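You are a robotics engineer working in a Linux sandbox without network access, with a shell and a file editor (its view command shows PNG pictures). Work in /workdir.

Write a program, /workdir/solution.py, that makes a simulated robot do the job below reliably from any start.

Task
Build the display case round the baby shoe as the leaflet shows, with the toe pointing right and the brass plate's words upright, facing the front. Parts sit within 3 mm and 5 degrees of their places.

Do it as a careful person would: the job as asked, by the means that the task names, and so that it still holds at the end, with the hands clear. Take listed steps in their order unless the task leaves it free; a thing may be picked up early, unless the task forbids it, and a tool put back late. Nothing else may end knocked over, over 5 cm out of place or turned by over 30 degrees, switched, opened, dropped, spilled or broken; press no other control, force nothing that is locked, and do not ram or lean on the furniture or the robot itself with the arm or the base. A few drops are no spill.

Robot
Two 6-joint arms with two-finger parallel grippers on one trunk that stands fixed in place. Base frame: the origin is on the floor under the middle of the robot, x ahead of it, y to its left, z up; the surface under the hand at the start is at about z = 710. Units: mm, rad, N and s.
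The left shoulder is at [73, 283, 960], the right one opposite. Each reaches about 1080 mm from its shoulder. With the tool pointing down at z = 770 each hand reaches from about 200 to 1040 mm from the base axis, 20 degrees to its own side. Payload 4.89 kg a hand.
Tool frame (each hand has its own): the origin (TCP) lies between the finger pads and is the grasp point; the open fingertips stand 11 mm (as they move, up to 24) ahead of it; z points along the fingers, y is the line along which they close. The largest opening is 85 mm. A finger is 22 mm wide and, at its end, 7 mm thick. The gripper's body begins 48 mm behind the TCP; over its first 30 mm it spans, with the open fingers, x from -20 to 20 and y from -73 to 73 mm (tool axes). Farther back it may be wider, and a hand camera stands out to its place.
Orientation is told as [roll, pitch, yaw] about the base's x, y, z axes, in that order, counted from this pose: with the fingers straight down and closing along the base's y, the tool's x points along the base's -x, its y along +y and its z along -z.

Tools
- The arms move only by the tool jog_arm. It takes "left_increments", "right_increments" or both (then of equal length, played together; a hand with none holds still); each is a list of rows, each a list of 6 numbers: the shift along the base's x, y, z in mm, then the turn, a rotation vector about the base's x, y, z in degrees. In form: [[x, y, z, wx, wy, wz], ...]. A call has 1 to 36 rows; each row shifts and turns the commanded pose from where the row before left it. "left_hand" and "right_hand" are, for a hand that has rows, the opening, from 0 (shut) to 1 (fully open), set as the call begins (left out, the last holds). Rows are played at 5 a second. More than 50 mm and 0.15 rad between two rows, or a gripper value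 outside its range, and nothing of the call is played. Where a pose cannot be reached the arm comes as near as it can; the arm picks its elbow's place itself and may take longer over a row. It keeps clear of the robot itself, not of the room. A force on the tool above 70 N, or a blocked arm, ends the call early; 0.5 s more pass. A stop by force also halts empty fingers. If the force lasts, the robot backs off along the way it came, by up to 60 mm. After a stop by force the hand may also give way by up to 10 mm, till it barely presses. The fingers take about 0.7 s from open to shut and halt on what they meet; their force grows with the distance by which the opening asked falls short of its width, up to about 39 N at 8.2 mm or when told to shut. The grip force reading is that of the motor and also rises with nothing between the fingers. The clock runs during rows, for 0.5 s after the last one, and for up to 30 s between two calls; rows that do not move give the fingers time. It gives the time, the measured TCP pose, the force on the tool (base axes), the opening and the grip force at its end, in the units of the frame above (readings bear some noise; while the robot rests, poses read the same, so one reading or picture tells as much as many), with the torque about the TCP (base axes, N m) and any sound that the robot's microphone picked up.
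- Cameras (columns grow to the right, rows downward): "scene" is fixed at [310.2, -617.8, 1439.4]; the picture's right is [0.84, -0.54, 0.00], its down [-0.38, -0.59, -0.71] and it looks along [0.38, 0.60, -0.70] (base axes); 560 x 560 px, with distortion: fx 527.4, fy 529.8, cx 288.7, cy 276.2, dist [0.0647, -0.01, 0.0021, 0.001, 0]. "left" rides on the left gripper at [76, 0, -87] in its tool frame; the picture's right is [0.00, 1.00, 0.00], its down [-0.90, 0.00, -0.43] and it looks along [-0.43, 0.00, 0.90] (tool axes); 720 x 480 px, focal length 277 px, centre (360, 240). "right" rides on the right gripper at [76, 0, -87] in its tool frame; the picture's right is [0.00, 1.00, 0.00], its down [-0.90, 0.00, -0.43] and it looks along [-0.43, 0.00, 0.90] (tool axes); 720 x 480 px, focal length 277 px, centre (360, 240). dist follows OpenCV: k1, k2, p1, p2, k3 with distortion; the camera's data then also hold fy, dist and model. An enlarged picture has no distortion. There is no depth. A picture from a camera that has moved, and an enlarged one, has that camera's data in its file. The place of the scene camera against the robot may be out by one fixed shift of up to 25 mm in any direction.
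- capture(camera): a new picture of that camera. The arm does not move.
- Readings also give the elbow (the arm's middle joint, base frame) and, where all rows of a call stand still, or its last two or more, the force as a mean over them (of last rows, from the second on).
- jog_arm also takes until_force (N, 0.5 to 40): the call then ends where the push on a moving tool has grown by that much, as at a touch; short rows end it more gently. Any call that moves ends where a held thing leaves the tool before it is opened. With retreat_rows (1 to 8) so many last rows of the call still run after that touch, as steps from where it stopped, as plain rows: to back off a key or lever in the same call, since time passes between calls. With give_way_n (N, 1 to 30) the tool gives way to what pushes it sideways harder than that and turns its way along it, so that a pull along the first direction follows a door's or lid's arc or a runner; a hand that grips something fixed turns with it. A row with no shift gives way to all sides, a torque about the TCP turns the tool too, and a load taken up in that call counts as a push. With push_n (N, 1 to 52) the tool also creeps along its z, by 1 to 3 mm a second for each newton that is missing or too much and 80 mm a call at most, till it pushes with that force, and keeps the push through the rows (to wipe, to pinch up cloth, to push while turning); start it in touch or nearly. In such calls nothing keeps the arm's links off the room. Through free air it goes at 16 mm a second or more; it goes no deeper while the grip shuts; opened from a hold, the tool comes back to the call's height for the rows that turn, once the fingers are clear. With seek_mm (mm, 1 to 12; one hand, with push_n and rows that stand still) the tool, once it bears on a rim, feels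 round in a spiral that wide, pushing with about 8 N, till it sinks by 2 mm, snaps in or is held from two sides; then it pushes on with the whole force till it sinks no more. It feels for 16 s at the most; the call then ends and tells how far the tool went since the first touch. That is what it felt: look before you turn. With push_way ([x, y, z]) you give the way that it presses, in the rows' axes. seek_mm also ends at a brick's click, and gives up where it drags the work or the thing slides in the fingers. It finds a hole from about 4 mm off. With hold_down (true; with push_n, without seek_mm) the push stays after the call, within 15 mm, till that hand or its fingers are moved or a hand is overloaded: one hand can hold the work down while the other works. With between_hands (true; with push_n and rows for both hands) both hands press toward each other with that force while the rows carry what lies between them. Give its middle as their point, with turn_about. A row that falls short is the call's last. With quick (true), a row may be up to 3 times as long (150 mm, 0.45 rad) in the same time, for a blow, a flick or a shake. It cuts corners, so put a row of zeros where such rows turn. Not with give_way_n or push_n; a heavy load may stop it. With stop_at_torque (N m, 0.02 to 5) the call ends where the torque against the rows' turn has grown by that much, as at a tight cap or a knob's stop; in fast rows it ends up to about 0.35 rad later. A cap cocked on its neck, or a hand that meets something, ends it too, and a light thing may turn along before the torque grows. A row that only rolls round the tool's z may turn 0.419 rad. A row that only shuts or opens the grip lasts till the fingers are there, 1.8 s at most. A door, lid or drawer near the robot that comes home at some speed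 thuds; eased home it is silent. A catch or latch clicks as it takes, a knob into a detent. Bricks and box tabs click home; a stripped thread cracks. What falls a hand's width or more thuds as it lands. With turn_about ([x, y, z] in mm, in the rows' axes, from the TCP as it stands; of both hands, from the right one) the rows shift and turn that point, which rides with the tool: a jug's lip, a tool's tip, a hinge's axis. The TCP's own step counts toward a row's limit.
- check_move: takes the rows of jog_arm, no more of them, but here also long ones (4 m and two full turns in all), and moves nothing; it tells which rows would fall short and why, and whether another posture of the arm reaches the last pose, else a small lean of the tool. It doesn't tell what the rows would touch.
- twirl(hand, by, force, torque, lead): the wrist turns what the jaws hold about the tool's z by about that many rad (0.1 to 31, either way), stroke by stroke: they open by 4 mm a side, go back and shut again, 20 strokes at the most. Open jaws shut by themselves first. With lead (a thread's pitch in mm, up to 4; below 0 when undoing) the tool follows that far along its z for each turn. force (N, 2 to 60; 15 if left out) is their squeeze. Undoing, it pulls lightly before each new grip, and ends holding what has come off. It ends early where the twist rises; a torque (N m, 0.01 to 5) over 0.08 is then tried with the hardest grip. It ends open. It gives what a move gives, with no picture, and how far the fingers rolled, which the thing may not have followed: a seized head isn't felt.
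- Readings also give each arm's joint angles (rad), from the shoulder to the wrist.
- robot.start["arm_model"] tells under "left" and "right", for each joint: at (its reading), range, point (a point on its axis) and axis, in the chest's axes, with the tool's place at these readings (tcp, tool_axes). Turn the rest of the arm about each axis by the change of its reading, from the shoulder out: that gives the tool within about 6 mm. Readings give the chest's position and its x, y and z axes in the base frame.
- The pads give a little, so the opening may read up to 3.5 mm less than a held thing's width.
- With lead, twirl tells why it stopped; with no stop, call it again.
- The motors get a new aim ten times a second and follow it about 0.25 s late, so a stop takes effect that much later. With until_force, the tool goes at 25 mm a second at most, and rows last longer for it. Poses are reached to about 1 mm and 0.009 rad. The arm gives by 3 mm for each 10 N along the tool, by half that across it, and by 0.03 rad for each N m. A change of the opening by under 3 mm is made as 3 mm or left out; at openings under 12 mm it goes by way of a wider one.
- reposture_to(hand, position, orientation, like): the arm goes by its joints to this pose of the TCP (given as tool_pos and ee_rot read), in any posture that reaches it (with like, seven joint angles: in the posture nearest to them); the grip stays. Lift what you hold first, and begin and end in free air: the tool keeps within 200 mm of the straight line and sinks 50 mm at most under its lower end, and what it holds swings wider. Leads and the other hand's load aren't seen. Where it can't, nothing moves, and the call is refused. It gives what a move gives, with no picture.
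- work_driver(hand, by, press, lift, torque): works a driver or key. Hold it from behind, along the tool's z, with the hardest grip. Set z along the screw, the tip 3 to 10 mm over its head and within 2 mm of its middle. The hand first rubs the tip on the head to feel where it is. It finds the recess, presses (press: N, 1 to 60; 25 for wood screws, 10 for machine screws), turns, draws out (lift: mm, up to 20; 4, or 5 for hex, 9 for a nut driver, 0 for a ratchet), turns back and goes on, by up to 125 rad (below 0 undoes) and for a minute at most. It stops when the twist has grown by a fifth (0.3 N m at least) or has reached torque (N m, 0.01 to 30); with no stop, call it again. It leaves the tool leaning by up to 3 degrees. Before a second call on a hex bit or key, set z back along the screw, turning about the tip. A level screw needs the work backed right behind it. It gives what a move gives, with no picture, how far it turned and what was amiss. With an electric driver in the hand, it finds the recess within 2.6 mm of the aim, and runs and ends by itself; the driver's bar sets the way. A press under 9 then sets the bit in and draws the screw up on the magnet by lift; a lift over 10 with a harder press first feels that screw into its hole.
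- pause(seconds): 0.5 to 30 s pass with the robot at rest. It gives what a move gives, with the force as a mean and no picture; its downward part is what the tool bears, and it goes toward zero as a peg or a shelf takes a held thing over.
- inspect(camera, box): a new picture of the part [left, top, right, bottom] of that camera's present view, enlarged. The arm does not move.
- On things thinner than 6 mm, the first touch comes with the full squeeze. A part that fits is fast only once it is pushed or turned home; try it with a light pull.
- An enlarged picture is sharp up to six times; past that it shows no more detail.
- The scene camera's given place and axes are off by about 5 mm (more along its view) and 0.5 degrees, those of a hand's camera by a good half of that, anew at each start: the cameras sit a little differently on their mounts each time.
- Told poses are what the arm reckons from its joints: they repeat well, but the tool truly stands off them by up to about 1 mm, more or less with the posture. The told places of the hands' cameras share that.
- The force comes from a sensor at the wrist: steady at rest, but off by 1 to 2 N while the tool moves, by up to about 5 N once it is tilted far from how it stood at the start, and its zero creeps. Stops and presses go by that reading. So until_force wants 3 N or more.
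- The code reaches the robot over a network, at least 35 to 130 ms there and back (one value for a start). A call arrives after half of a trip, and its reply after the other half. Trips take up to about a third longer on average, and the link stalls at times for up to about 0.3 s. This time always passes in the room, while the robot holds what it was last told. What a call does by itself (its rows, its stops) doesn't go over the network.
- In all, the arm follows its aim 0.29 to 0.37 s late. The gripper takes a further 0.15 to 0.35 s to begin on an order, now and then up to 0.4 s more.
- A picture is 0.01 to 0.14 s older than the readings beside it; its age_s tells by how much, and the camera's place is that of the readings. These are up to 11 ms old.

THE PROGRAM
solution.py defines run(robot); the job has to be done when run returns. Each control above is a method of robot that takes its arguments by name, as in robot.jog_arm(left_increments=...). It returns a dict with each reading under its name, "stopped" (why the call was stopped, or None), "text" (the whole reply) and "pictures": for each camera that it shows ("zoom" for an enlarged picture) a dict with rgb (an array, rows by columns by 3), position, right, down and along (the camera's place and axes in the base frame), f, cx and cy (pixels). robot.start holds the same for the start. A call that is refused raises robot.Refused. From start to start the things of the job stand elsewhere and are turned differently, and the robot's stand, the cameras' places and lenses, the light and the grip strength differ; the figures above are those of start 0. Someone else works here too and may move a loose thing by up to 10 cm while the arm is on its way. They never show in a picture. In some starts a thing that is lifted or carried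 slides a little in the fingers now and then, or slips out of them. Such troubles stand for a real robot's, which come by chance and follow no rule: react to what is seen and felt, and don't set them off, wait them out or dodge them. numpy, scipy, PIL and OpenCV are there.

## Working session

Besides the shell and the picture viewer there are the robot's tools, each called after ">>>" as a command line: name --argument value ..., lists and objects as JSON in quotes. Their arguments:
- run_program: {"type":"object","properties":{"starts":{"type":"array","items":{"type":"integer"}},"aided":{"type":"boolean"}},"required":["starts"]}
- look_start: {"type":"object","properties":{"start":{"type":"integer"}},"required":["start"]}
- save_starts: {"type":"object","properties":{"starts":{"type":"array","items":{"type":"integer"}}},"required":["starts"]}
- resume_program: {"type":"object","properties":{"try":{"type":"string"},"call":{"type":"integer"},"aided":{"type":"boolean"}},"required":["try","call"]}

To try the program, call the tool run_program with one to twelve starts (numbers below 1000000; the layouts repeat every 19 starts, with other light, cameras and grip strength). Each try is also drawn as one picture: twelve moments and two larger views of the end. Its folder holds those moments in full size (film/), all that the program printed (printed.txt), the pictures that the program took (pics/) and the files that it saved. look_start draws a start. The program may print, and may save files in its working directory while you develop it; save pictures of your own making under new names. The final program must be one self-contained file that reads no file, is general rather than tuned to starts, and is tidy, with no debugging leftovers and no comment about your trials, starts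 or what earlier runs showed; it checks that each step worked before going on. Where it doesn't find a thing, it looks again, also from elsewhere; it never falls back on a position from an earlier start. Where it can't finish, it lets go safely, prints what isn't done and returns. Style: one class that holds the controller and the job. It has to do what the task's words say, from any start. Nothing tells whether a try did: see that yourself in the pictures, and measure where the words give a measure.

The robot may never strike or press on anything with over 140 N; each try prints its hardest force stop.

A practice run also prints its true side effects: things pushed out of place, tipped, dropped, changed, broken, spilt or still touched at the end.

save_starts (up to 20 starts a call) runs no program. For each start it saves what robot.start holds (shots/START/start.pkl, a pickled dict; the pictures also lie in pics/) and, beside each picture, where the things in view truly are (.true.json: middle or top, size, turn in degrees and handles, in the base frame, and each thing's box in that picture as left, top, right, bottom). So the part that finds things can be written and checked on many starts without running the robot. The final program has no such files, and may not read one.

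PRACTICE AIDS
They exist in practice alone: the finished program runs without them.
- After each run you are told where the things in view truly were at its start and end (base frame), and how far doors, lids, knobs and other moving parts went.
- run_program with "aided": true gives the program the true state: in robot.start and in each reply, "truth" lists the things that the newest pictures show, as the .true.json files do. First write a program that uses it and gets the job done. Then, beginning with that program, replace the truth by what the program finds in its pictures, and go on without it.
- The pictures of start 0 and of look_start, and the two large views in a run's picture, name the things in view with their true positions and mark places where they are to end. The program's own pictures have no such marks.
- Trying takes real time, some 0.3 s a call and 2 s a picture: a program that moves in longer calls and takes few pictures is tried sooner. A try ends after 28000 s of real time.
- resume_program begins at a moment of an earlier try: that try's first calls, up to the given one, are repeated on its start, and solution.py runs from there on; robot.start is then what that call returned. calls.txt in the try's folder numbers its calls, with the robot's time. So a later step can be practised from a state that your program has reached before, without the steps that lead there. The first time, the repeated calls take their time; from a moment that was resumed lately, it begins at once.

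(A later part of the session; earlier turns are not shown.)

```bash
cd /workdir && cat src/40_base.py src/50_find.py
```

```text
# ---------------------------------------------------------------- the job

class CaseBuilder:
    """Drives both arms and builds the case. A step that goes wrong raises RuntimeError and is tried anew."""

    def __init__(self, robot):
        self.robot = robot
        self.reading = robot.start
        self.mounts = {hand: [] for hand in SIDE}
        self.lens_offset = {hand: np.eye(4) for hand in SIDE}
        self.table = {hand: TABLE_HEIGHT for hand in SIDE}
        self.lens = {hand: robot.start["pictures"][hand] for hand in SIDE}
        for hand in SIDE:
            self.note_camera(hand, self.lens[hand])
        self.plinth, self.board, self.parts = make_plinth(), make_board(), make_parts()
        self.held = None

    # ------------------------------------------------------------ moving

    def read_pose(self, hand):
        roll, pitch, yaw = np.degrees(self.reading[f"{hand}_ee_rot"])
        return frame(self.reading[f"{hand}_tool_pos"], yaw, pitch, roll)

    def opening(self, hand):
        return self.reading[f"{hand}_grip_width"]

    def play(self, hand, rows, **options):
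        """Plays rows in as many calls as they need; tells whether all of them ran in full."""
        for k in range(0, len(rows), 36):
            self.reading = self.robot.jog_arm(**{f"{hand}_increments": rows[k:k + 36]}, **options)
            if self.reading["stopped"] or any(key.startswith(f"{hand} hand ") for key in self.reading):
                return False
        return True

    def move(self, hand, *goals, pace=40.0, **options):
        """Moves through the goals at the pace (mm a row) and lets the arm settle."""
        rows, pose = [], self.read_pose(hand)
        for goal in goals:
            for step in between(pose, goal, pace):
                turn = Rotation.from_matrix(step[:3, :3] @ pose[:3, :3].T).as_rotvec(degrees=True)
                rows.append(np.r_[step[:3, 3] - pose[:3, 3], turn].tolist())
                pose = step
        return self.play(hand, rows + [[0.0] * 6] * 2, **options)

    def shift(self, hand, offset, **options):
        return self.move(hand, shifted(self.read_pose(hand), offset), **options)

    def steer(self, hand, goal, point=(0, 0, 0), **options):
        """Brings a point that rides with the hand to where the goal puts it.
        A turn too small for the arm to make is left out."""
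        now = self.read_pose(hand)
        if norm(delta_of(inv(now) @ goal)[3:]) < 0.008:
            return self.shift(hand, apply(goal, point) - apply(now, point), **options)
        return self.move(hand, goal, **options)

    def set_jaws(self, hand, opening):
        self.play(hand, [[0.0] * 6] * 4, **{f"{hand}_hand": float(np.clip(opening / FULL_OPENING, 0, 1))})

    def cross(self, hand, *goals):
        """Lifts a hand to the safe height and takes it to poses at or above that."""
        if not self.move(hand, *(raised(pose, SAFE_HEIGHT) for pose in (self.read_pose(hand), *goals))):
            raise RuntimeError(f"the {hand} arm was stopped on its way")

    def park(self, hand):
        rest = frame((420, SIDE[hand] * 520, 1000))
        if norm(self.read_pose(hand) - rest) > 10:
            self.cross(hand, rest)

    def travel(self, hand, goal):
        self.park(OTHER[hand])
        self.cross(hand, goal)

    def stretch(self, hand, pose):
        """The distance from shoulder to wrist that a pose of the hand calls for."""
        shoulder = np.add(self.robot.start["chest position"], self.robot.start["arm_model"][hand]["point"][0])
        wrist = apply(pose, [0, 0, WRIST_TO_TCP]) - shoulder
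        heading = np.arctan2(wrist[1], wrist[0]) + SIDE[hand] * np.arcsin(min(1, WRIST_OFFSET / norm(wrist[:2])))
        sideways = np.array([-np.sin(heading), np.cos(heading), 0])
        link = np.cross(sideways, pose[:3, 2])
        return norm(wrist - WRIST_LINK * link / norm(link) + SIDE[hand] * WRIST_OFFSET * sideways)

    def in_reach(self, hand, pose):
        turn = SIDE[hand] * yaw_of(pose)
        return -130 < turn < 105 and tilt_of(pose) < 60 and self.stretch(hand, pose) <= ARM_STRETCH

    # ------------------------------------------------------------ looking

    def note_camera(self, hand, picture):
        """Gives the camera's told pose, and notes how it sits on the hand."""
        pose = frame(picture["position"])
        pose[:3, :3] = Rotation.from_matrix(np.stack([picture[k] for k in ("right", "down", "along")], 1)).as_matrix()
        if len(self.mounts[hand]) < 12:
            self.mounts[hand].append(inv(self.read_pose(hand)) @ pose)
        return pose

    def mount(self, hand):
        """The camera's true pose in the hand's frame."""
        first = self.mounts[hand][0]
        return first @ nudge(np.mean([delta_of(inv(first) @ m) for m in self.mounts[hand]], 0)) @ self.lens_offset[hand]

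    def look(self, hand, points):
        """A picture from the hand's camera, enlarged on the points to at most four pixels a millimetre."""
        lens = self.lens[hand]
        size = np.array(lens["rgb"].shape[1::-1])
        whole = View(None, self.read_pose(hand) @ self.mount(hand), lens["f"], np.array([lens["cx"], lens["cy"]]), ())
        pixels, depths = project(whole, points)
        low, high = np.clip([pixels.min(0) - 8, pixels.max(0) + 8], 0, size)
        share = np.clip(max(*(high - low) / size, lens["f"] / np.median(depths) / 4), 1 / 6, 1)
        span = np.minimum(np.ceil(share * size / [3, 2]) * [3, 2], size)
        corner = np.clip(np.rint((low + high - span) / 2), 0, size - span)
        picture = self.robot.inspect(camera=hand, box=[int(v) for v in (*corner, *(corner + span))])["pictures"]["zoom"]
        pose = self.note_camera(hand, picture) @ self.lens_offset[hand]
        image = cv2.GaussianBlur(picture["rgb"].astype(np.float32), (0, 0), 0.7)
        screens = [(pose @ inv(self.mount(hand)), np.delete(hand_solids(self.opening(hand)), 3, 0)),
                   (self.read_pose(OTHER[hand]), hand_solids(self.opening(OTHER[hand])))]
        return View(image, pose, picture["f"], np.array([picture["cx"], picture["cy"]]) - 0.5, screens)

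    def vantage(self, hand, point, distance, yaw=0.0, pitch=0.0):
        """A pose in reach that shows the point clear of the fingers, leaning the hand back if need be."""
        for lean in np.arange(0, 45, 3):
            pose = frame((0, 0, 0), yaw, pitch - lean)
            pose[:3, 3] = point - apply(pose @ self.mount(hand), distance * np.array([0, -0.26, 0.966]))
            pose = raised(pose, SAFE_HEIGHT)
            if self.in_reach(hand, pose):
                return pose
        return None

    # ------------------------------------------------------------ finding things

    def known(self, *apart):
        return [item for item in (self.plinth, self.board, *self.parts)
                if item.pose is not None and not any(item is other for other in apart)]

    def screens(self, item):
        """What may hide the item."""
        return [(other.pose, other.kind.shape.solids) for other in self.known(item, self.board)]

    def settle_plinth(self, pose):
        """Notes the plinth's pose; what is built goes with it."""
        for part in self.parts:
            if part.fitted:
                part.pose = pose @ inv(self.plinth.pose) @ part.pose
        self.plinth.pose = pose

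    def match(self, view, item, guess, slack, rise):
        """The pose of a resting thing within the slack (mm) of the guess and within the rise of its height,
        or None if the view doesn't show it."""
        shape, others = item.kind.shape, self.screens(item)
        pivot = inv(guess) @ frame(guess[:3, 3])
        radius = norm(apply(inv(pivot), shape.points)[:, :2], axis=1).max()
        turn = min(0.14, slack / radius)
        spans = {0: (slack, slack / 10), 1: (slack, slack / 10), 2: (rise, rise / 2), 5: (turn, turn / 5)}
        pose = sweep([view], shape, guess, pivot, spans, others)
        fit = refine([view], shape, pose, pivot, np.array([slack, slack, rise, 0.004, 0.004, turn]) / 2, others, guess)
        return fit.pose if self.convincing(view, item, fit, others) else None

    def convincing(self, view, item, fit, others):
        """Whether the edges fit and, unless the thing is in the hand's shade, the colours too."""
        shaded = self.held is not None and item is self.held.part
        return fit.count >= 25 and fit.support >= 0.62 and (shaded or paint_match(view, item.kind.shape, fit.pose, others) >= 0.25)

    def recognise(self, hand, item, guess, slack=6.0):
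        """Looks for a thing at about the guess, from where the hand is, and notes its pose."""
        rise = slack / 2
        drops = corners_of(guess, item.kind.bounds)[:, 2].min() - self.table[hand] - np.array([0, BOARD_HEIGHT, BOARD_HEIGHT + LID_REST])
        if item is not self.plinth and np.abs(drops).min() < 4:
            guess, rise = shifted(guess, [0, 0, -min(drops, key=abs)]), 0.3
        pose = self.match(self.look(hand, corners_of(guess, item.kind.bounds, slack)), item, guess, slack, rise)
        if pose is None:
            return False
        if item is self.plinth:
            self.settle_plinth(pose)
        item.pose = pose
        return True

    def postures(self, item):
        """The ways in which a thing may rest."""
        if item is self.plinth or item is self.board:
            height = TABLE_HEIGHT + (PLINTH_HEIGHT if item is self.plinth else BOARD_HEIGHT)
            return [frame((0, 0, height), yaw) for yaw in range(-60, 61, 2)]
        half = 180 / len(item.kind.turns)
        step = np.clip(np.degrees(4 / norm(item.kind.shape.points[:, :2], axis=1).max()), 2, 10)
        height = TABLE_HEIGHT + BOARD_HEIGHT + LID_REST * (item is self.parts[-1])
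        return [frame((0, 0, height), yaw) for yaw in np.arange(-half, half, step)]

    def scan(self, hand, item, centre, reach):
        """Searches round a point from where the hand is, and checks the best finds in enlarged pictures."""
        view = self.look(hand, [(x, y, TABLE_HEIGHT + z) for x, y in rectangle(reach, reach, *centre[:2]) for z in (0, 80)])
        others = [(other.pose, other.kind.bounds) for other in self.known(item, self.board, self.plinth)]
        guesses = [guess for guess in search(view, item.kind.outline, centre, reach, self.postures(item), 12)
                   if all(gap((guess, item.kind.bounds), other) > -2 for other in others)]
        return any(self.recognise(hand, item, guess, 8.0) for guess in guesses[:4])

    def find(self, item):
        """Searches where the thing was last seen and then the whole table, from several sides."""
        areas = [] if item.pose is None else [(item.pose[:3, 3], 150, yaw) for yaw in (0, 50)]
        areas += [((760, y), 230, yaw) for yaw in (0, 50) for y in (-1, 380, -380)]
        for centre, reach, yaw in areas:
            hand = "left" if centre[1] > 0 else "right"
            pose = self.vantage(hand, [*centre[:2], TABLE_HEIGHT + 20], 300 + 0.7 * reach, -SIDE[hand] * yaw)
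            if pose is not None:
                self.travel(hand, pose)
                self.set_jaws(hand, FULL_OPENING)
                if self.scan(hand, item, centre, reach):
                    return
        raise RuntimeError(f"the {item.name} is nowhere to be seen")

    def calibrate(self, hand):
        """Finds how the camera really sits on the hand, from views of the plinth from several sides."""
        for _ in range(3):
            sights = []
            for yaw, pitch in ((0, -25), (0, 0), (45, 0), (90, 0), (80, -25), (40, -25)):
                pose = self.vantage(hand, apply(self.plinth.pose, [-10, 0, 0]), 300, -SIDE[hand] * yaw, pitch)
                if pose is None:
                    continue
                self.travel(hand, pose)
                view = self.look(hand, apply(self.plinth.pose, self.plinth.kind.shape.points))
                rough = self.match(view, self.plinth, self.plinth.pose, 10.0, 5.0)
                if rough is not None:
                    fit = refine([view], self.plinth.kind.shape, rough, np.eye(4), np.array([5, 5, 5, 0.02, 0.02, 0.02]))
                    sights.append((view.pose, fit.pose))

            def misses(x):
                return np.concatenate([delta_of(inv(frame(x[6:9], x[9])) @ camera @ nudge(x[:6]) @ inv(camera) @ seen)
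                                       * [1, 1, 1, 200, 200, 200] for camera, seen in sights] + [x[:3] / 20])

            if len(sights) >= 4:
                result = least_squares(misses, np.r_[np.zeros(6), self.plinth.pose[:3, 3], yaw_of(self.plinth.pose)])
                if np.abs(result.fun).max() < 1.5:
                    self.lens_offset[hand] = self.lens_offset[hand] @ nudge(result.x[:6])
                    self.settle_plinth(frame(result.x[6:9], result.x[9]))
                    self.table[hand] = result.x[8] - PLINTH_HEIGHT
                    return
            self.find(self.plinth)
        raise RuntimeError(f"the {hand} camera could not be calibrated")

    def survey(self):
        """Finds the plinth, calibrates the cameras on it and finds the parts."""
        plate, shoe, lid = self.parts[1], self.parts[2], self.parts[-1]
        self.find(self.plinth)
        for hand, items in (("right", (lid, shoe)), ("left", (self.board,))):
            self.calibrate(hand)
            centre = apply(self.plinth.pose, [-60, SIDE[hand] * 300, 0])
            self.travel(hand, frame((centre[0] - 130, centre[1] - SIDE[hand] * 30, 1060), 0, -12))
            for item in items:
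                if not self.scan(hand, item, centre, 220):
                    self.find(item)
            if hand == "right":
                packed = [(plate, lid.pose @ frame((-195, -70, -LID_REST)))]
            else:
                packed = [(part, self.board.pose @ part.home) for part in self.parts if part.home is not None]
            for part, guess in packed:
                part.pose = guess
            for part in [part for part, guess in packed if not self.recognise(hand, part, guess)]:
                self.find(part)
```

```bash
cd /workdir && cat src/60_build.py; cat dev/mk.sh dev/log.py dev/rs.sh dev/s_rest.py
```

```text
    # ------------------------------------------------------------ planning

    def room(self, bodies, *apart):
        """The least gap between the bodies and the table or any known thing."""
        obstacles = [(frame(), np.array([solid(3000, 3000, 0, TABLE_HEIGHT)]))]
        obstacles += [(item.pose, item.kind.bounds) for item in self.known(*apart)]
        return min(gap(body, obstacle) for body in bodies for obstacle in obstacles)

    @staticmethod
    def approach_opening(part):
        return part.kind.width + (26 if part.kind.entry == 0 else 14)

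    def can_work(self, hand, part, pose, grip):
        """Whether the hand reaches the part at this pose, and also when it lifts it over the others."""
        lifted = shifted(pose @ grip, [0, 0, max(0, self.plinth.pose[2, 3] + POST_HEIGHT + HEADROOM - pose[2, 3])])
        return self.in_reach(hand, pose @ grip) and self.in_reach(hand, raised(lifted, SAFE_HEIGHT))

    def plan(self, part):
        """Chooses the hand, the grip and the part's turn in its seat, by reach and by room for the fingers."""
        options = []
        for hand, (rank, grip), turn, spin in product(SIDE, part.kind.grips, part.kind.turns, part.kind.turns):
            start, end = part.pose @ frame(yaw=turn), self.plinth.pose @ part.place @ frame(yaw=spin)
            if self.can_work(hand, part, start, grip) and self.can_work(hand, part, end, grip):
                twist = sum(abs(SIDE[hand] * yaw_of(pose @ grip) + 25) for pose in (start, end))
                cost = rank + twist / 100 + 3 * (SIDE[hand] * start[1, 3] < 0)
                options.append((cost, Plan(hand, frame(yaw=turn) @ grip, spin - turn)))
        best, most = None, -np.inf
        for _, plan in sorted(options, key=lambda option: option[0]):
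            ends = (part.pose, self.plinth.pose @ part.place @ frame(yaw=plan.spin))
            bodies = [(shifted(pose @ plan.grip, [0, 0, lift]), hand_solids(opening)) for pose in ends
                      for lift, opening in ((0, part.kind.width), (0, self.approach_opening(part)),
                                            (30, self.approach_opening(part)))]
            room = self.room(bodies, part)
            if room > most:
                best, most = plan, room
            if most > 1.5:
                break
        return best if most > -2 else None

    # ------------------------------------------------------------ picking

    def pick(self, part, plan):
        """Takes the part, looking at it from above and once more from close by."""
        hand, grip = plan.hand, plan.grip
        self.travel(hand, part.pose @ grip)
        self.set_jaws(hand, self.approach_opening(part))
        for slack in (6.0, 3.0):
            if not self.recognise(hand, part, part.pose, slack):
                self.find(part)
                raise RuntimeError("it was not where it had been")
            top = corners_of(part.pose, part.kind.bounds)[:, 2].max()
            if not self.steer(hand, raised(part.pose @ grip, top + 33), pace=5, until_force=6):
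                raise RuntimeError("something was in the way above it")
        if not self.steer(hand, part.pose @ grip, pace=3, until_force=5):
            raise RuntimeError("the fingers met something")
        self.set_jaws(hand, 0)
        self.held = SimpleNamespace(part=part, hand=hand, spin=plan.spin, origin=part.pose,
                                    pose=inv(self.read_pose(hand)) @ part.pose)
        if not -6 < self.opening(hand) - part.kind.width < (12 if part.kind.entry == 0 else 2):
            raise RuntimeError("the jaws did not close on it")
        middle = apply(self.held.pose, apply(grip, [0, 0, -12]))
        self.held.pose = shifted(self.held.pose, [0, -middle[1], 0])

    def route(self, goal):
        """Poses of the hand that take the held part to the goal, rising as the things on the way call for."""
        part, hand = self.held.part, self.held.hand
        start, end = self.read_pose(hand), goal @ inv(self.held.pose)
        steps = [start, *between(start, shifted(end, [0, 0, start[2, 3] - end[2, 3]]), 20)]
        heights, height = [], start[2, 3]
        for pose in steps:
            while height < 1100 and self.room([(raised(pose, height), hand_solids(self.opening(hand))),
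                                               (raised(pose, height) @ self.held.pose, part.kind.bounds)], part) < HEADROOM:
                height += 3
            heights.append(height)
        return [raised(pose, height) for pose, height in zip(steps, heights[1:] + [max(height, end[2, 3])])] + [end]

    def carry(self, goal):
        hand, path = self.held.hand, self.route(goal)
        if not (self.shift(hand, [0, 0, 18], pace=4) and self.move(hand, *path, pace=20)):
            raise RuntimeError("the way to its place was cut short")

    # ------------------------------------------------------------ placing

    def sight_held(self, hand):
        """A picture of the held part from either hand, with the plinth measured from the same spot."""
        part = self.held.part
        part.pose = self.read_pose(self.held.hand) @ self.held.pose
        view = self.look(hand, corners_of(part.pose, part.kind.bounds, 10))
        if not self.recognise(hand, self.plinth, self.plinth.pose, 3.0):
            raise RuntimeError("the plinth is not where it was")
        return view

    def measure_held(self):
        """Finds how the part sits in the fingers; it may have slid or swung in the plane of the pads.
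        A hand's own camera sees a sheet edge on, so the other hand looks at it too, from the side."""
        part, hand = self.held.part, self.held.hand
        sides = []
        if part.kind.width < 5 or part.kind.entry == 0:
            other = OTHER[hand]
            middle = corners_of(self.read_pose(hand) @ self.held.pose, part.kind.bounds).mean(0)
            self.cross(other, self.vantage(other, middle, 390, yaw_of(self.plinth.pose) - SIDE[other] * 55, -50))
            sides.append((self.sight_held(other), self.plinth.pose[:3, 3]))
            self.park(other)
        views = [self.sight_held(hand)]
        views += [view._replace(pose=shifted(view.pose, self.plinth.pose[:3, 3] - seen)) for view, seen in sides]
        shape, others, pivot = part.kind.pressed, self.screens(part), inv(self.held.pose) @ frame((0, 0, -12))
        loose = 0.05 if part.kind.entry == 0 or part is self.parts[-1] else 0.005
        best = None
        for shift, swing in ((2.5, 0.025), (12, 0.2)):
            spans = {0: (shift, shift / 12), 2: (shift, shift / 12), 4: (swing, swing / 12)}
            spans.update({5: (0.08, 0.02)} if loose > 0.01 else {1: (1.5, 0.5)})
            fit = refine(views, shape, sweep(views, shape, part.pose, pivot, spans, others), pivot,
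                         np.array([4, 1, 4, loose, 0.1, loose]), others, part.pose)
            if best is None or fit.support > best.support + 0.04:
                best = fit
        if not self.convincing(views[-1], part, best, others):
            raise RuntimeError("it is not seen in the fingers")
        part.pose, self.held.pose = best.pose, self.held.pose @ inv(part.pose) @ best.pose

    def line_up(self):
        """Gives the held part's seat, once the part is seen to hang over it."""
        part, hand = self.held.part, self.held.hand
        for _ in range(4):
            self.measure_held()
            seat = self.plinth.pose @ part.place @ frame(yaw=self.held.spin)
            hover = shifted(seat, [0, 0, part.kind.entry + 12])
            miss = delta_of(inv(hover) @ part.pose)
            if norm(miss[:2]) < 4 and abs(miss[2]) < 9 and norm(miss[3:]) < 0.02:
                return seat
            if not self.guide(hover, 4):
                raise RuntimeError("it met something over its place")
        raise RuntimeError("it does not come to rest in the fingers")

    def guide(self, pose, pace, force=5.0):
        """Brings the held part to a pose, stopping at a touch."""
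        return self.steer(self.held.hand, pose @ inv(self.held.pose), self.held.pose[:3, 3], pace=pace, until_force=force)

    def held_miss(self, seat):
        return apply(inv(seat) @ self.read_pose(self.held.hand), self.held.pose[:3, 3])

    def hover_at(self, pose):
        """Brings the held part to a pose in free air, from above, as exactly as the arm can."""
        for again in range(3):
            if again:
                self.shift(self.held.hand, [0, 0, 4], pace=4)
            if not self.guide(pose, 3):
                return False
            if norm(self.held_miss(pose)[:2]) < 0.45:
                break
        return True

    def thread_pane(self, seat):
        """Starts a pane in its grooves: one corner first, then against that post, then the other corner."""
        half = self.held.part.kind.bounds[0, 1, 1]
        side = np.sign(apply(inv(self.held.pose) @ self.mount(self.held.hand), [0, 0, 0])[1])
        lean = frame(roll=-side * np.degrees(2.6 / half)) @ frame((0, -side * half, 0))
        if not self.hover_at(seat @ frame((0, side * (half - 1.5), POST_HEIGHT + 3)) @ lean):
            return False
        hand, outward = self.held.hand, side * seat[:3, 1]
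        return (self.shift(hand, [0, 0, -6.5], pace=1, until_force=4)
                and self.shift(hand, 2.8 * outward, pace=1, until_force=4)
                and self.shift(hand, [0, 0, -6], pace=1, until_force=4)
                and self.guide(shifted(seat, [0, 0, POST_HEIGHT - 11]), 1.5))

    def insert(self, seat):
        """Lowers the held part till it is felt to rest; tells whether that was in its seat."""
        hand, entry = self.held.hand, self.held.part.kind.entry
        if entry == POST_HEIGHT:
            entered = self.thread_pane(seat) and self.shift(hand, [0, 0, 5 - self.held_miss(seat)[2]], pace=4, until_force=7)
        else:
            entered = self.hover_at(shifted(seat, [0, 0, entry + 3]))
        if entered:
            self.shift(hand, [0, 0, -3.5 - self.held_miss(seat)[2]], pace=0.8, until_force=5)
        return self.held_miss(seat)[2] < (2.8 if entry else 4.0)

    def put(self):
        part, hand, spin = self.held.part, self.held.hand, self.held.spin
        self.carry(self.plinth.pose @ part.place @ frame((0, 0, part.kind.entry + HEADROOM + 1), spin))
        for _ in range(4):
            seat = self.line_up()
            if self.insert(seat):
                part.pose = seat
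                self.let_go()
                return
            self.shift(hand, [0, 0, part.kind.entry + 10 - self.held_miss(seat)[2]], pace=4)
        raise RuntimeError("it does not go into its place")

    def let_go(self):
        part, hand = self.held.part, self.held.hand
        self.set_jaws(hand, self.approach_opening(part))
        self.held = None
        self.shift(hand, [0, 0, 45], pace=8)
        self.cross(hand)

    def in_place(self, part, shift=1.8, turn=3.0):
        """Whether the part, as last seen, is within so many mm and degrees of its place."""
        middle = corners_of(np.eye(4), part.kind.bounds).mean(0)
        misses = [inv(self.plinth.pose @ part.place @ frame(yaw=spin)) @ part.pose for spin in part.kind.turns]
        return any(norm((apply(miss, middle) - middle) * [1, 1, 0.6]) < shift and np.degrees(norm(delta_of(miss)[3:])) < turn
                   for miss in misses)

    def check(self, hand, part):
        """Looks whether the part that was let go sits in its place."""
        middle = corners_of(part.pose, part.kind.bounds).mean(0)
        side = np.sign(part.place[1, 3]) or SIDE[hand]
        self.cross(hand, self.vantage(hand, middle, 300, yaw_of(self.plinth.pose) - side * 35, -15))
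        if not (self.recognise(hand, self.plinth, self.plinth.pose, 3.0) and self.recognise(hand, part, part.pose, 3.0)):
            raise RuntimeError("it is not seen in its place")
        part.fitted = self.in_place(part)
        if not part.fitted:
            raise RuntimeError("it sits off its place")

    def install(self, part):
        plan = self.plan(part)
        if plan is None:
            raise RuntimeError("no grip reaches it")
        self.pick(part, plan)
        self.put()
        self.check(plan.hand, part)

    # ------------------------------------------------------------ moving the plinth

    def pull_plinth(self):
        """Draws the plinth nearer by its slot, as far as the hands need to reach all places on it."""
        def all_in_reach(plinth):
            return all(any(self.can_work("left" if part.pose[1, 3] > 0 else "right", part,
                                         shifted(plinth, [5, 0, 0]) @ part.place @ frame(yaw=spin), grip)
                           for (rank, grip), spin in product(part.kind.grips, part.kind.turns) if rank == 0)
                       for part in self.parts)

        distance = next((d for d in range(0, 200, 10) if all_in_reach(self.plinth.pose @ frame((-d, 0, 0)))), 200)
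        if distance == 0:
            return
        hand = min(SIDE, key=lambda h: self.stretch(h, self.plinth.pose @ frame((SLOT_X, 0, 26), -90 * SIDE[h])))
        grip = frame((SLOT_X, 0, 26.5), -90 * SIDE[hand])
        self.travel(hand, self.plinth.pose @ grip)
        self.set_jaws(hand, 26)
        if not self.recognise(hand, self.plinth, self.plinth.pose):
            raise RuntimeError("the plinth is not where it was")
        self.steer(hand, shifted(self.plinth.pose @ grip, [0, 0, 25]), pace=20)
        if not self.steer(hand, self.plinth.pose @ grip, pace=3, until_force=6):
            raise RuntimeError("the fingers met something at the slot")
        self.set_jaws(hand, 0)
        before = self.read_pose(hand)
        self.shift(hand, -distance * self.plinth.pose[:3, 0], pace=5, until_force=35)
        self.set_jaws(hand, 26)
        self.settle_plinth(shifted(self.plinth.pose, (self.read_pose(hand) - before)[:3, 3] * [1, 1, 0]))
        self.cross(hand)
        if not self.recognise(hand, self.plinth, self.plinth.pose):
            self.find(self.plinth)

    # ------------------------------------------------------------ the whole job

    def recover(self):
        """Empties the hands and lifts them clear."""
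        if self.held is not None:
            part, hand = self.held.part, self.held.hand
            self.set_jaws(hand, 0)
            if self.opening(hand) > 1.2:
                raise SystemError("still held")
            part.pose = self.read_pose(hand) @ self.held.pose
            self.let_go()
            self.find(part)
        for hand in SIDE:
            self.cross(hand)

    def persist(self, step, *arguments):
        for attempt in range(ATTEMPTS):
            try:
                if attempt:
                    self.recover()
                return step(*arguments)
            except (RuntimeError, self.robot.Refused) as trouble:
                reason = trouble
        raise RuntimeError(reason)

    def build(self):
        self.persist(self.survey)
        self.persist(self.pull_plinth)
        for part in self.parts:
            self.persist(self.install, part)
        for hand in SIDE:
            self.park(hand)


def run(robot):
    CaseBuilder(robot).build()
#!/bin/bash
cd /workdir; cat src/*.py > dev/final.py; cat dev/final.py dev/log.py "$@" > solution.py; python -m py_compile solution.py && wc -l dev/final.py


import pickle, traceback, time as _time
from PIL import Image
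np.set_printoptions(suppress=True,linewidth=220,precision=2)
_L=open('log.txt','w'); _n=[0]
def L(*a): print(*a,file=_L,flush=True)
def P(p): return '[%.1f %.1f %.1f | y%.1f t%.1f]'%(*p[:3,3],yaw_of(p),tilt_of(p))
def D(p): return delta_of(p)*[1,1,1,57.3,57.3,57.3]
_conv=CaseBuilder.convincing
def conv(self,view,item,fit,others):
    ok=_conv(self,view,item,fit,others); _n[0]+=1; sh=item.kind.shape
    L(f'  #{_n[0]} {"ok " if ok else "BAD"} {item.name} s={fit.support:.2f} n={fit.count} p={paint_match(view,sh,fit.pose,others):.2f}',P(fit.pose), '' if item.pose is None else np.round(D(inv(item.pose)@fit.pose),1))
    pickle.dump((cv2.imencode('.jpg',np.clip(view.image+.5,0,255).astype(np.uint8),[1,97])[1],*view[1:],item.name,fit.pose,item.pose,others,None if self.held is None else self.held.pose),open(f'v{_n[0]:03d}.pkl','wb'))
    return ok
CaseBuilder.convincing=conv
_play=CaseBuilder.play
def play(self,hand,rows,**o):
    r=_play(self,hand,rows,**o); g=self.reading
    if not r or 'until_force' in o or any('hand' in k for k in o) or 'push_n' in o:
        L(f'    c{_c[0]} t={g["time_s"]:.0f} {hand[0]} d={np.sum(rows,0)[:3]} at',P(self.read_pose(hand)),'F',g[hand+'_contact_force'],'w',g[hand+'_grip_width'],*[f'{k}={v:.2f}' for k,v in o.items() if 'hand' in k],('STOP '+str(g['stopped']).replace('the force on the tool changed by as much as was asked','touch').replace('stopped in ','').split('; the commanded')[0][:130]) if not r else '')
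    for k in g:
        if k.startswith(hand+' hand '): L('    KEY',k,g[k])
    if 'sound' in g['text'] or 'heard' in g['text']: L('    SOUND',[l for l in g['text'].split('\n') if 'sound' in l or 'heard' in l])
    return r
CaseBuilder.play=play
def trace(name,fmt=lambda self,a,r:''):
    f=getattr(CaseBuilder,name)
    def g(self,*a,**k):
        L(f'> {name}',*[x.name if hasattr(x,'name') else x for x in a if isinstance(x,(str,SimpleNamespace))],f'c{_c[0]}')
        try: r=f(self,*a,**k)
        except RuntimeError as e: L(f'! {name}: {e}'); raise
        s=fmt(self,a,r)
        if s: L(f'< {name}',s)
        return r
    setattr(CaseBuilder,name,g)
for n in ('install','find','pull_plinth','line_up','recover','draw_board','return_board','return_plinth'):
    if hasattr(CaseBuilder,n): trace(n)
trace('calibrate',lambda s,a,r:f'{D(s.lens_offset[a[0]])} {P(s.plinth.pose)}')
trace('insert',lambda s,a,r:f'{r} {s.held_miss(a[0])}')
trace('check',lambda s,a,r:f'{a[1].name} {min((D(inv(s.plinth.pose@a[1].place@frame(yaw=t))@a[1].pose) for t in a[1].kind.turns),key=norm)}')
_c=[0]
_inst=CaseBuilder.install
def snapshot(self):
    st={k:v for k,v in vars(self).items() if k not in('robot','reading','lens','plinth','board','parts','held') and not callable(v)}
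    pickle.dump(dict(st=st,lens={h:{k:self.lens[h][k] for k in('f','cx','cy')} for h in SIDE},things=[{k:v for k,v in vars(t).items() if k!='kind'} for t in (self.plinth,self.board,*self.parts)],
        start={k:self.robot.start[k] for k in('chest position','arm_model')},call=_c[0]),open(f'state{_c[0]}.pkl','wb'))
def inst(self,part): snapshot(self); return _inst(self,part)
CaseBuilder.install=inst
def revive(robot,blob):
    import base64; S=pickle.loads(base64.b64decode(blob)); b=CaseBuilder.__new__(CaseBuilder); b.robot=Count(robot); b.reading=robot.start
    b.robot.start={**robot.start,**S['start']}; vars(b).update(S['st']); b.lens={h:{**S['lens'][h],'rgb':np.zeros((480,720,3))} for h in SIDE}
    b.plinth,b.board,b.parts,b.held=make_plinth(),make_board(),make_parts(),None; _c[0]=S['call']
    for t,d in zip((b.plinth,b.board,*b.parts),S['things']): vars(t).update(d)
    return b
_T=[]
def TR(name): return [(t['centre'],t['yaw']+90,t['tilt']) for t in _T if t['name']==name]
class Count:
    def __init__(s,r): s.r=r; s.start=r.start; s.Refused=r.Refused
    def __getattr__(s,n):
        def f(**k):
            _c[0]+=1; r=getattr(s.r,n)(**k)
            if 'truth' in r and r['truth']: _T[:]=r['truth']['things'] if isinstance(r['truth'],dict) else r['truth']
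            return r
        return f
_run=run
def run(robot):
    t=_time.time()
    try: _run(Count(robot))
    except Exception: L(traceback.format_exc()); print(traceback.format_exc()[-150:])
    L('real',_time.time()-t)
#!/bin/bash
# rs.sh rundir call snippet : builds solution.py that revives the state and calls body(b)
cd /workdir; { echo; echo "_BLOB='$(base64 -w0 runs/$1/state$2.pkl)'"; cat $3; cat <<'F'
def run(robot):
    t=_time.time()
    try: body(revive(robot,_BLOB))
    except Exception: L(traceback.format_exc()); print(traceback.format_exc()[-150:])
    L('real',_time.time()-t)
F
} > dev/_rs.py; dev/mk.sh dev/_rs.py
def body(b):
    if not hasattr(b,'table'): b.table={'left':710.6,'right':709.2}
    for part in b.parts:
        if not part.fitted: b.persist(b.install,part)
    for h in SIDE: b.park(h)
```

```bash
cd /workdir && cat dev/sm.py dev/core.py dev/t_hunt.py dev/drops.py dev/collect2.py; ls runs | tail -30; ls runs/018_start1 | grep -v '^v' | head -50
```

```text
"""sm.py run-prefix... : compact summary of logs"""
import sys,glob,re
for pat in sys.argv[1:]:
  for d in sorted(glob.glob(f'/workdir/runs/{pat}*')):
    t=open(d+'/log.txt').read(); out=[]; cur=None
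    for l in t.split('\n'):
        if l.startswith('> install'): cur=l[10:]
        if 'BAD' in l: out.append('   '+l.strip()[:75])
        elif l.startswith('! ') and not l.startswith(('! line_up','! check','! insert','! find')): out.append(f'  [{cur}] '+l)
        elif l.startswith('< insert False'): out.append(f'  [{cur}] '+l)
        elif 'STOP' in l and 'touch' not in l: out.append(f'  [{cur}] '+l.strip()[:8]+l[l.index('STOP'):])
        elif 'SOUND' in l or 'KEY' in l: out.append(f'  [{cur}] '+l.strip()[:160])
        elif re.match(r'\w*Error',l): out.append('  '+l)
    ch=[(m[0],[float(x) for x in m[1].split()]) for m in re.findall(r'< check (.*?) \[(.*?)\]',t)]
    w=max(ch,key=lambda c:max(map(abs,c[1]))) if ch else None
    print(d.split('/')[-1],len(ch),'checked; worst',w,re.findall(r'real (\d+)',t)); print('\n'.join(out[:30]))
import glob,sys
sys.path.insert(0,'/workdir/dev')
from util import load, Image, pickle, json
for _f in sorted(glob.glob('/workdir/src/[0-3]*.py')): exec(compile(open(_f).read(),_f,'exec'))
def mkview(pic,X=np.eye(4),screens=()):
    T=np.eye(4); T[:3,:3]=Rotation.from_matrix(np.stack([pic['right'],pic['down'],pic['along']],1)).as_matrix(); T[:3,3]=pic['position']
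    return View(cv2.GaussianBlur(pic['rgb'].astype(np.float32),(0,0),0.7),T@X,pic['f'],np.array([pic['cx'],pic['cy']])-0.5,list(screens))
def draw(view,items,scale=2,gain=1.3):
    im=cv2.resize(np.clip(view.image*gain,0,255).astype(np.uint8),None,fx=scale,fy=scale,interpolation=cv2.INTER_CUBIC)
    for it in items:
        shape,pose=it[:2]; others=it[2] if len(it)>2 else ()
        s=visible(view,shape,pose,others); px,_=project(view,apply(pose,shape.points[s]))
        for u,v in (px+0.5)*scale-0.5: cv2.circle(im,(int(round(u*8)),int(round(v*8))),9,(0,255,255),-1,cv2.LINE_AA,3)
    return im
def show(ims,cols,out='/workdir/dev/a.png'):
    h=max(i.shape[0] for i in ims); w=max(i.shape[1] for i in ims)
    M=np.zeros((h*((len(ims)+cols-1)//cols),w*cols,3),np.uint8)
    for k,i in enumerate(ims): M[k//cols*h:k//cols*h+i.shape[0],k%cols*w:k%cols*w+i.shape[1]]=i
    Image.fromarray(M).save(out)
def fitdims(build,dims,free,views,poses,sig,iters=6,gate=(3,2.5,2,1.5,1.2,1.2)):
    """joint refinement of dimensions and per-view poses"""
    dims=dict(dims); poses=list(poses)
    for g in gate:
        shape=build(**dims); A=[];b=[]
        n=len(free)+6*len(views)
        for k,(v,T) in enumerate(zip(views,poses)):
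            seen=visible(v,shape,T); reach=int(2*g)+2
            st,J=edge_profiles(v,shape,T,seen,reach)
            l,m,r=st[:,:-2],st[:,1:-1],st[:,2:]
            off=(np.arange(1,4*reach)+np.clip(.5*(l-r)/np.minimum(l-2*m+r,-1e-9),-.5,.5))/2-reach
            me=((m>=l)&(m>r))*m**2/(m**2+.08**2)*np.exp(-.5*(off/g)**2)
            be=np.arange(len(me)),me.argmax(1); w=me[be]; miss=off[be]
            px=project(v,apply(T,shape.points[seen]))[0]; al=project(v,apply(T,shape.points[seen]+.5*shape.ways[seen]))[0]-px; al/=np.linalg.norm(al,axis=1,keepdims=True); ac=al[:,::-1]*[-1,1]
            row=np.zeros((len(w),n))
            for j,f in enumerate(free):
                d=dict(dims); d[f]+=1e-6; s2=build(**d)
                if len(s2.points)!=len(shape.points): d[f]-=2e-6; s2=build(**d); sg=-1
                else: sg=1
                row[:,j]=sg*((project(v,apply(T,s2.points[seen]))[0]-px)*ac).sum(1)/1e-6
            row[:,len(free)+6*k:len(free)+6*k+6]=J
            A.append(row*w[:,None]); b.append(miss*w)
        A=np.vstack(A); b=np.concatenate(b)
        N=A.T@A+np.diag(np.r_[[0.3]*len(free),np.tile(1/np.maximum(sig,1e-6)**2,len(views))])
        x=np.linalg.solve(N,A.T@b)
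        for j,f in enumerate(free): dims[f]+=x[j]
        poses=[T@nudge(x[len(free)+6*k:len(free)+6*k+6]) for k,T in enumerate(poses)]
    sd=np.sqrt(np.diag(inv(N)))
    print(' '.join(f'{f}={dims[f]:.2f}({sd[j]*.5:.2f})' for j,f in enumerate(free)))
    return dims,poses
def ldview(path):
    pose,f,c,sc=pickle.load(open(path+'.pkl','rb'))
    return View(np.array(Image.open(path+'.png').convert('RGB')).astype(np.float32),pose,f,c,sc)
def truths(i):
    from kin import truth
    D={}
    for j in (i%19,i%19+19):
        for k,v in truth(j).items():
            if len(v)>len(D.get(k,[])): D[k]=[frame([*t['centre'][:2],t['foot_top_z'][0]],t['yaw']+90) for t in v if 'foot_top_z' in t]
    if 'pane board' not in D: D['pane board']=[D['back panel'][0]@frame([-125,-20,-8])]
    return D
RUNS={1:'/workdir/runs/008_start1',3:'/workdir/runs/009_start3',6:'/workdir/runs/009_start6',8:'/workdir/runs/009_start8',12:'/workdir/runs/009_start12'}
np.set_printoptions(suppress=True,linewidth=200,precision=2)
from drops import *
import time
ITEMS={t.name:t for t in [make_plinth(),make_board(),*make_parts()]}
def outline(it):
    b=it.kind.bounds[0]
    if 'post' in it.name or 'pane' in it.name or 'plate' in it.name: return make_shape(block_edges(b[1,0],b[1,1],0,b[1,2]),[],3.0,paint=it.kind.shape.spots)
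    return it.kind.shape
TN={'post':'corner post','right pane':'short pane','left pane':'short pane','lid':'case lid'}
def true_of(d):
    nm=next((v for k,v in TN.items() if k in d['name']),d['name'])
    kn=[apply(p,ITEMS[n].kind.bounds[0].mean(0)) for n,p in d['things'].items() if ITEMS[n].kind is ITEMS[d['name']].kind]
    return [t for t in d['truth'] if t['name']==nm and all(norm(np.array(t['centre'])-k)>6 for k in kn)]
def one(p):
    d=lddrop(p); it=ITEMS[d['name']]; V=d['views']; t0=time.time(); DEBUG.clear()
    taken=[(q,ITEMS[n].kind.bounds) for n,q in d['things'].items()]
    others=[(q,ITEMS[n].kind.shape.solids) for n,q in d['things'].items() if n!='pane board']
    poses=hunt(V,outline(it),d['where'][:3,3],170,taken,8); t1=time.time()
    fits=[hone(V,it.kind.shape,q,others) for q in poses]
    mid=corners_of(np.eye(4),it.kind.bounds).mean(0); T=true_of(d); R=[]
    for k,f in enumerate(fits):
        t=min(T,key=lambda t:norm(apply(f.pose,mid)-t['centre'])) if T else dict(centre=[0,0,0],tilt=0)
        R.append((f.support,f.count,np.mean([paint_match(v,it.kind.shape,f.pose,others) for v in V]),norm(apply(f.pose,mid)-t['centre']),tilt_of(f.pose),t.get('tilt',0),k,DEBUG[k]))
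    o=sorted(range(len(R)),key=lambda k:-R[k][0]); pickle.dump((fits,R),open('/workdir/dev/fits/'+d['id']+'.pkl','wb'))
    b=R[o[0]]; w=next((R[k] for k in o if R[k][3]>5),None)
    return f"{d['id']:24s} {t1-t0:.0f}+{time.time()-t1:.0f}s best s%.2f n%d p%.2f e%.1f t%.0f/%d k%d r%.2f"%b+('' if w is None else ' | wrong s%.2f n%d p%.2f e%.0f'%w[:4])
if __name__=='__main__':
    import multiprocessing as mp,os; os.makedirs('fits',exist_ok=True)
    with mp.Pool(2) as pool:
        for r in pool.imap(one,alldrops(*sys.argv[1:])): print(r,flush=True)
from core import *
def lddrop(p):
    d=pickle.load(open(p,'rb'))
    d['views']=[View(cv2.imdecode(v[0],1).astype(np.float32),*v[1:]) for v in d['views']]
    d['id']=p.split('start')[1].replace('/drop','').replace('.pkl',''); return d
def alldrops(*keys): return [p for p in sorted(glob.glob('/workdir/runs/*/drop_*.pkl')) if any(k in p for k in keys)]
if __name__=='__main__':
    ims=[]
    for p in alldrops(*sys.argv[2:]):
        d=lddrop(p); v=d['views'][min(int(sys.argv[1]),len(d['views'])-1)]
        im=cv2.resize(np.clip(v.image*1.2,0,255).astype(np.uint8)[40:440,160:560],(250,250),interpolation=cv2.INTER_AREA); cv2.putText(im,d['id']+f' {len(d["views"])}',(5,16),0,.42,(255,255,0),1); ims.append(im)
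    show(ims,7)

# ---- data collection: test drops
def sample(b,part,hand,where,tag):
    b.set_jaws(hand,85); b.held=None; b.cross(hand); b.park(OTHER[hand])
    c=np.r_[where[:2,3],735]; V=[]; tr={}
    for yaw,pitch in ((0,0),(0,-35),(50,-25),(100,-20),(-50,-25),(-95,-20)):
        pose=b.vantage(hand,c,330,-SIDE[hand]*yaw,pitch)
        if pose is None: continue
        try: b.cross(hand,pose)
        except RuntimeError: continue
        v=b.look(hand,[(x,y,z) for x,y in rectangle(135,135,*c[:2]) for z in (710,790)])
        V.append((cv2.imencode('.jpg',np.clip(v.image+.5,0,255).astype(np.uint8),[1,97])[1],*v[1:]))
        for t in _T: tr[(t['name'],round(t['centre'][0]/4),round(t['centre'][1]/4))]=t
    part.pose=None
    pickle.dump(dict(views=V,name=part.name,where=where,hand=hand,truth=list(tr.values()),table=b.table,
        things={t.name:t.pose for t in b.known()},fitted=[t.name for t in b.parts if t.fitted],call=_c[0]),open(f'drop_{tag}_{part.name.replace(" ","_")}.pkl','wb'))
    snapshot(b); L('SAMPLE',part.name,tag,_c[0])
def test_drop(b,part,rng):
    plan=b.plan(part); b.pick(part,plan); hand=plan.hand
    path=b.route(b.plinth.pose@part.place@frame((0,0,part.kind.entry+HEADROOM+1),plan.spin))
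    P_=[]; cur=shifted(b.read_pose(hand),[0,0,18])
    for g in path: P_+=between(cur,g,20); cur=g
    k=int(rng.integers(1,len(P_)))
    if b.shift(hand,[0,0,18],pace=4) and b.move(hand,*P_[:k],pace=21):
        w=b.read_pose(hand)@b.held.pose
        b.move(hand,*P_[k:k+4],pace=21,**{hand+'_hand':(part.kind.width+8)/85})
    else: w=b.read_pose(hand)@b.held.pose
    sample(b,part,hand,w,'t')
def run(robot):
    t=_time.time(); b=CaseBuilder(Count(robot)); rng=np.random.default_rng(int(abs(robot.start['left_tool_pos'][0]*100+robot.start['right_tool_pos'][1]*7)))
    try:
        b.persist(b.survey); b.persist(b.pull_plinth)
        if rng.random()<0.36: drop={1,2,*range(int(rng.integers(3,5)),7)}; last=7
        else: drop={*range(int(rng.choice([7,7,7,8])),12)}; last=12
        for i,part in enumerate(b.parts[:last]):
            for attempt in range(3):
                try:
                    if i in drop: test_drop(b,part,rng)
                    else: b.install(part)
                    break
                except Exception as e:
                    L('EXC',part.name,repr(e))
                    if b.held is not None:
                        h=b.held.hand; sample(b,part,h,b.read_pose(h)@b.held.pose,'n'); break
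                    for h in SIDE: b.cross(h)
                    if 'reaches' in str(e) or 'place' in str(e): break
    except Exception: L(traceback.format_exc()); print(traceback.format_exc()[-150:])
    L('real',_time.time()-t)
008_start8
009_start12
009_start3
009_start6
009_start8
010_start0
011_start4
012_start0
013_start0
014_start0
015_start0
016_start0
017_start11
017_start2
017_start4
017_start7
018_start1
018_start10
018_start11
018_start13
018_start14
018_start2
018_start3
018_start4
018_start5
018_start6
018_start7
018_start9
019_start11
020_start11
calls.txt
drop_t_baby_shoe.pkl
drop_t_back_left_post.pkl
drop_t_back_right_post.pkl
drop_t_brass_plate.pkl
drop_t_front_left_post.pkl
drop_t_front_right_post.pkl
film.png
log.txt
printed.txt
solution.py
state104.pkl
state127.pkl
state153.pkl
state178.pkl
state203.pkl
state228.pkl
state58.pkl
```

View /workdir/start0/pics/000_scene.png

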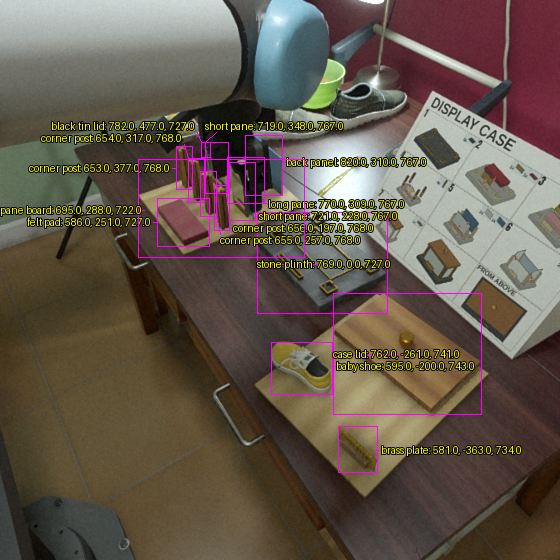

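```bash
cd /workdir/dev && python drops.py 1 pane && cp a.png b.png && python drops.py 1 post plate shoe lid pad && grep -h SAMPLE ../runs/018_*/log.txt | grep ' n ' ; python sm.py 018 | grep -i 'left the tool'
```

```text
SAMPLE baby shoe n 180
SAMPLE back right post n 206
SAMPLE back left post n 230
SAMPLE felt pad n 98
  [back left post c206] c216 t=4STOP row 9 (left hand): the held thing left the tool
  [long pane c274] c365 t=7STOP row 5 (left hand): the held thing left the tool
  [felt pad c74] c84 t=13STOP row 8 (left hand): the held thing left the tool
```

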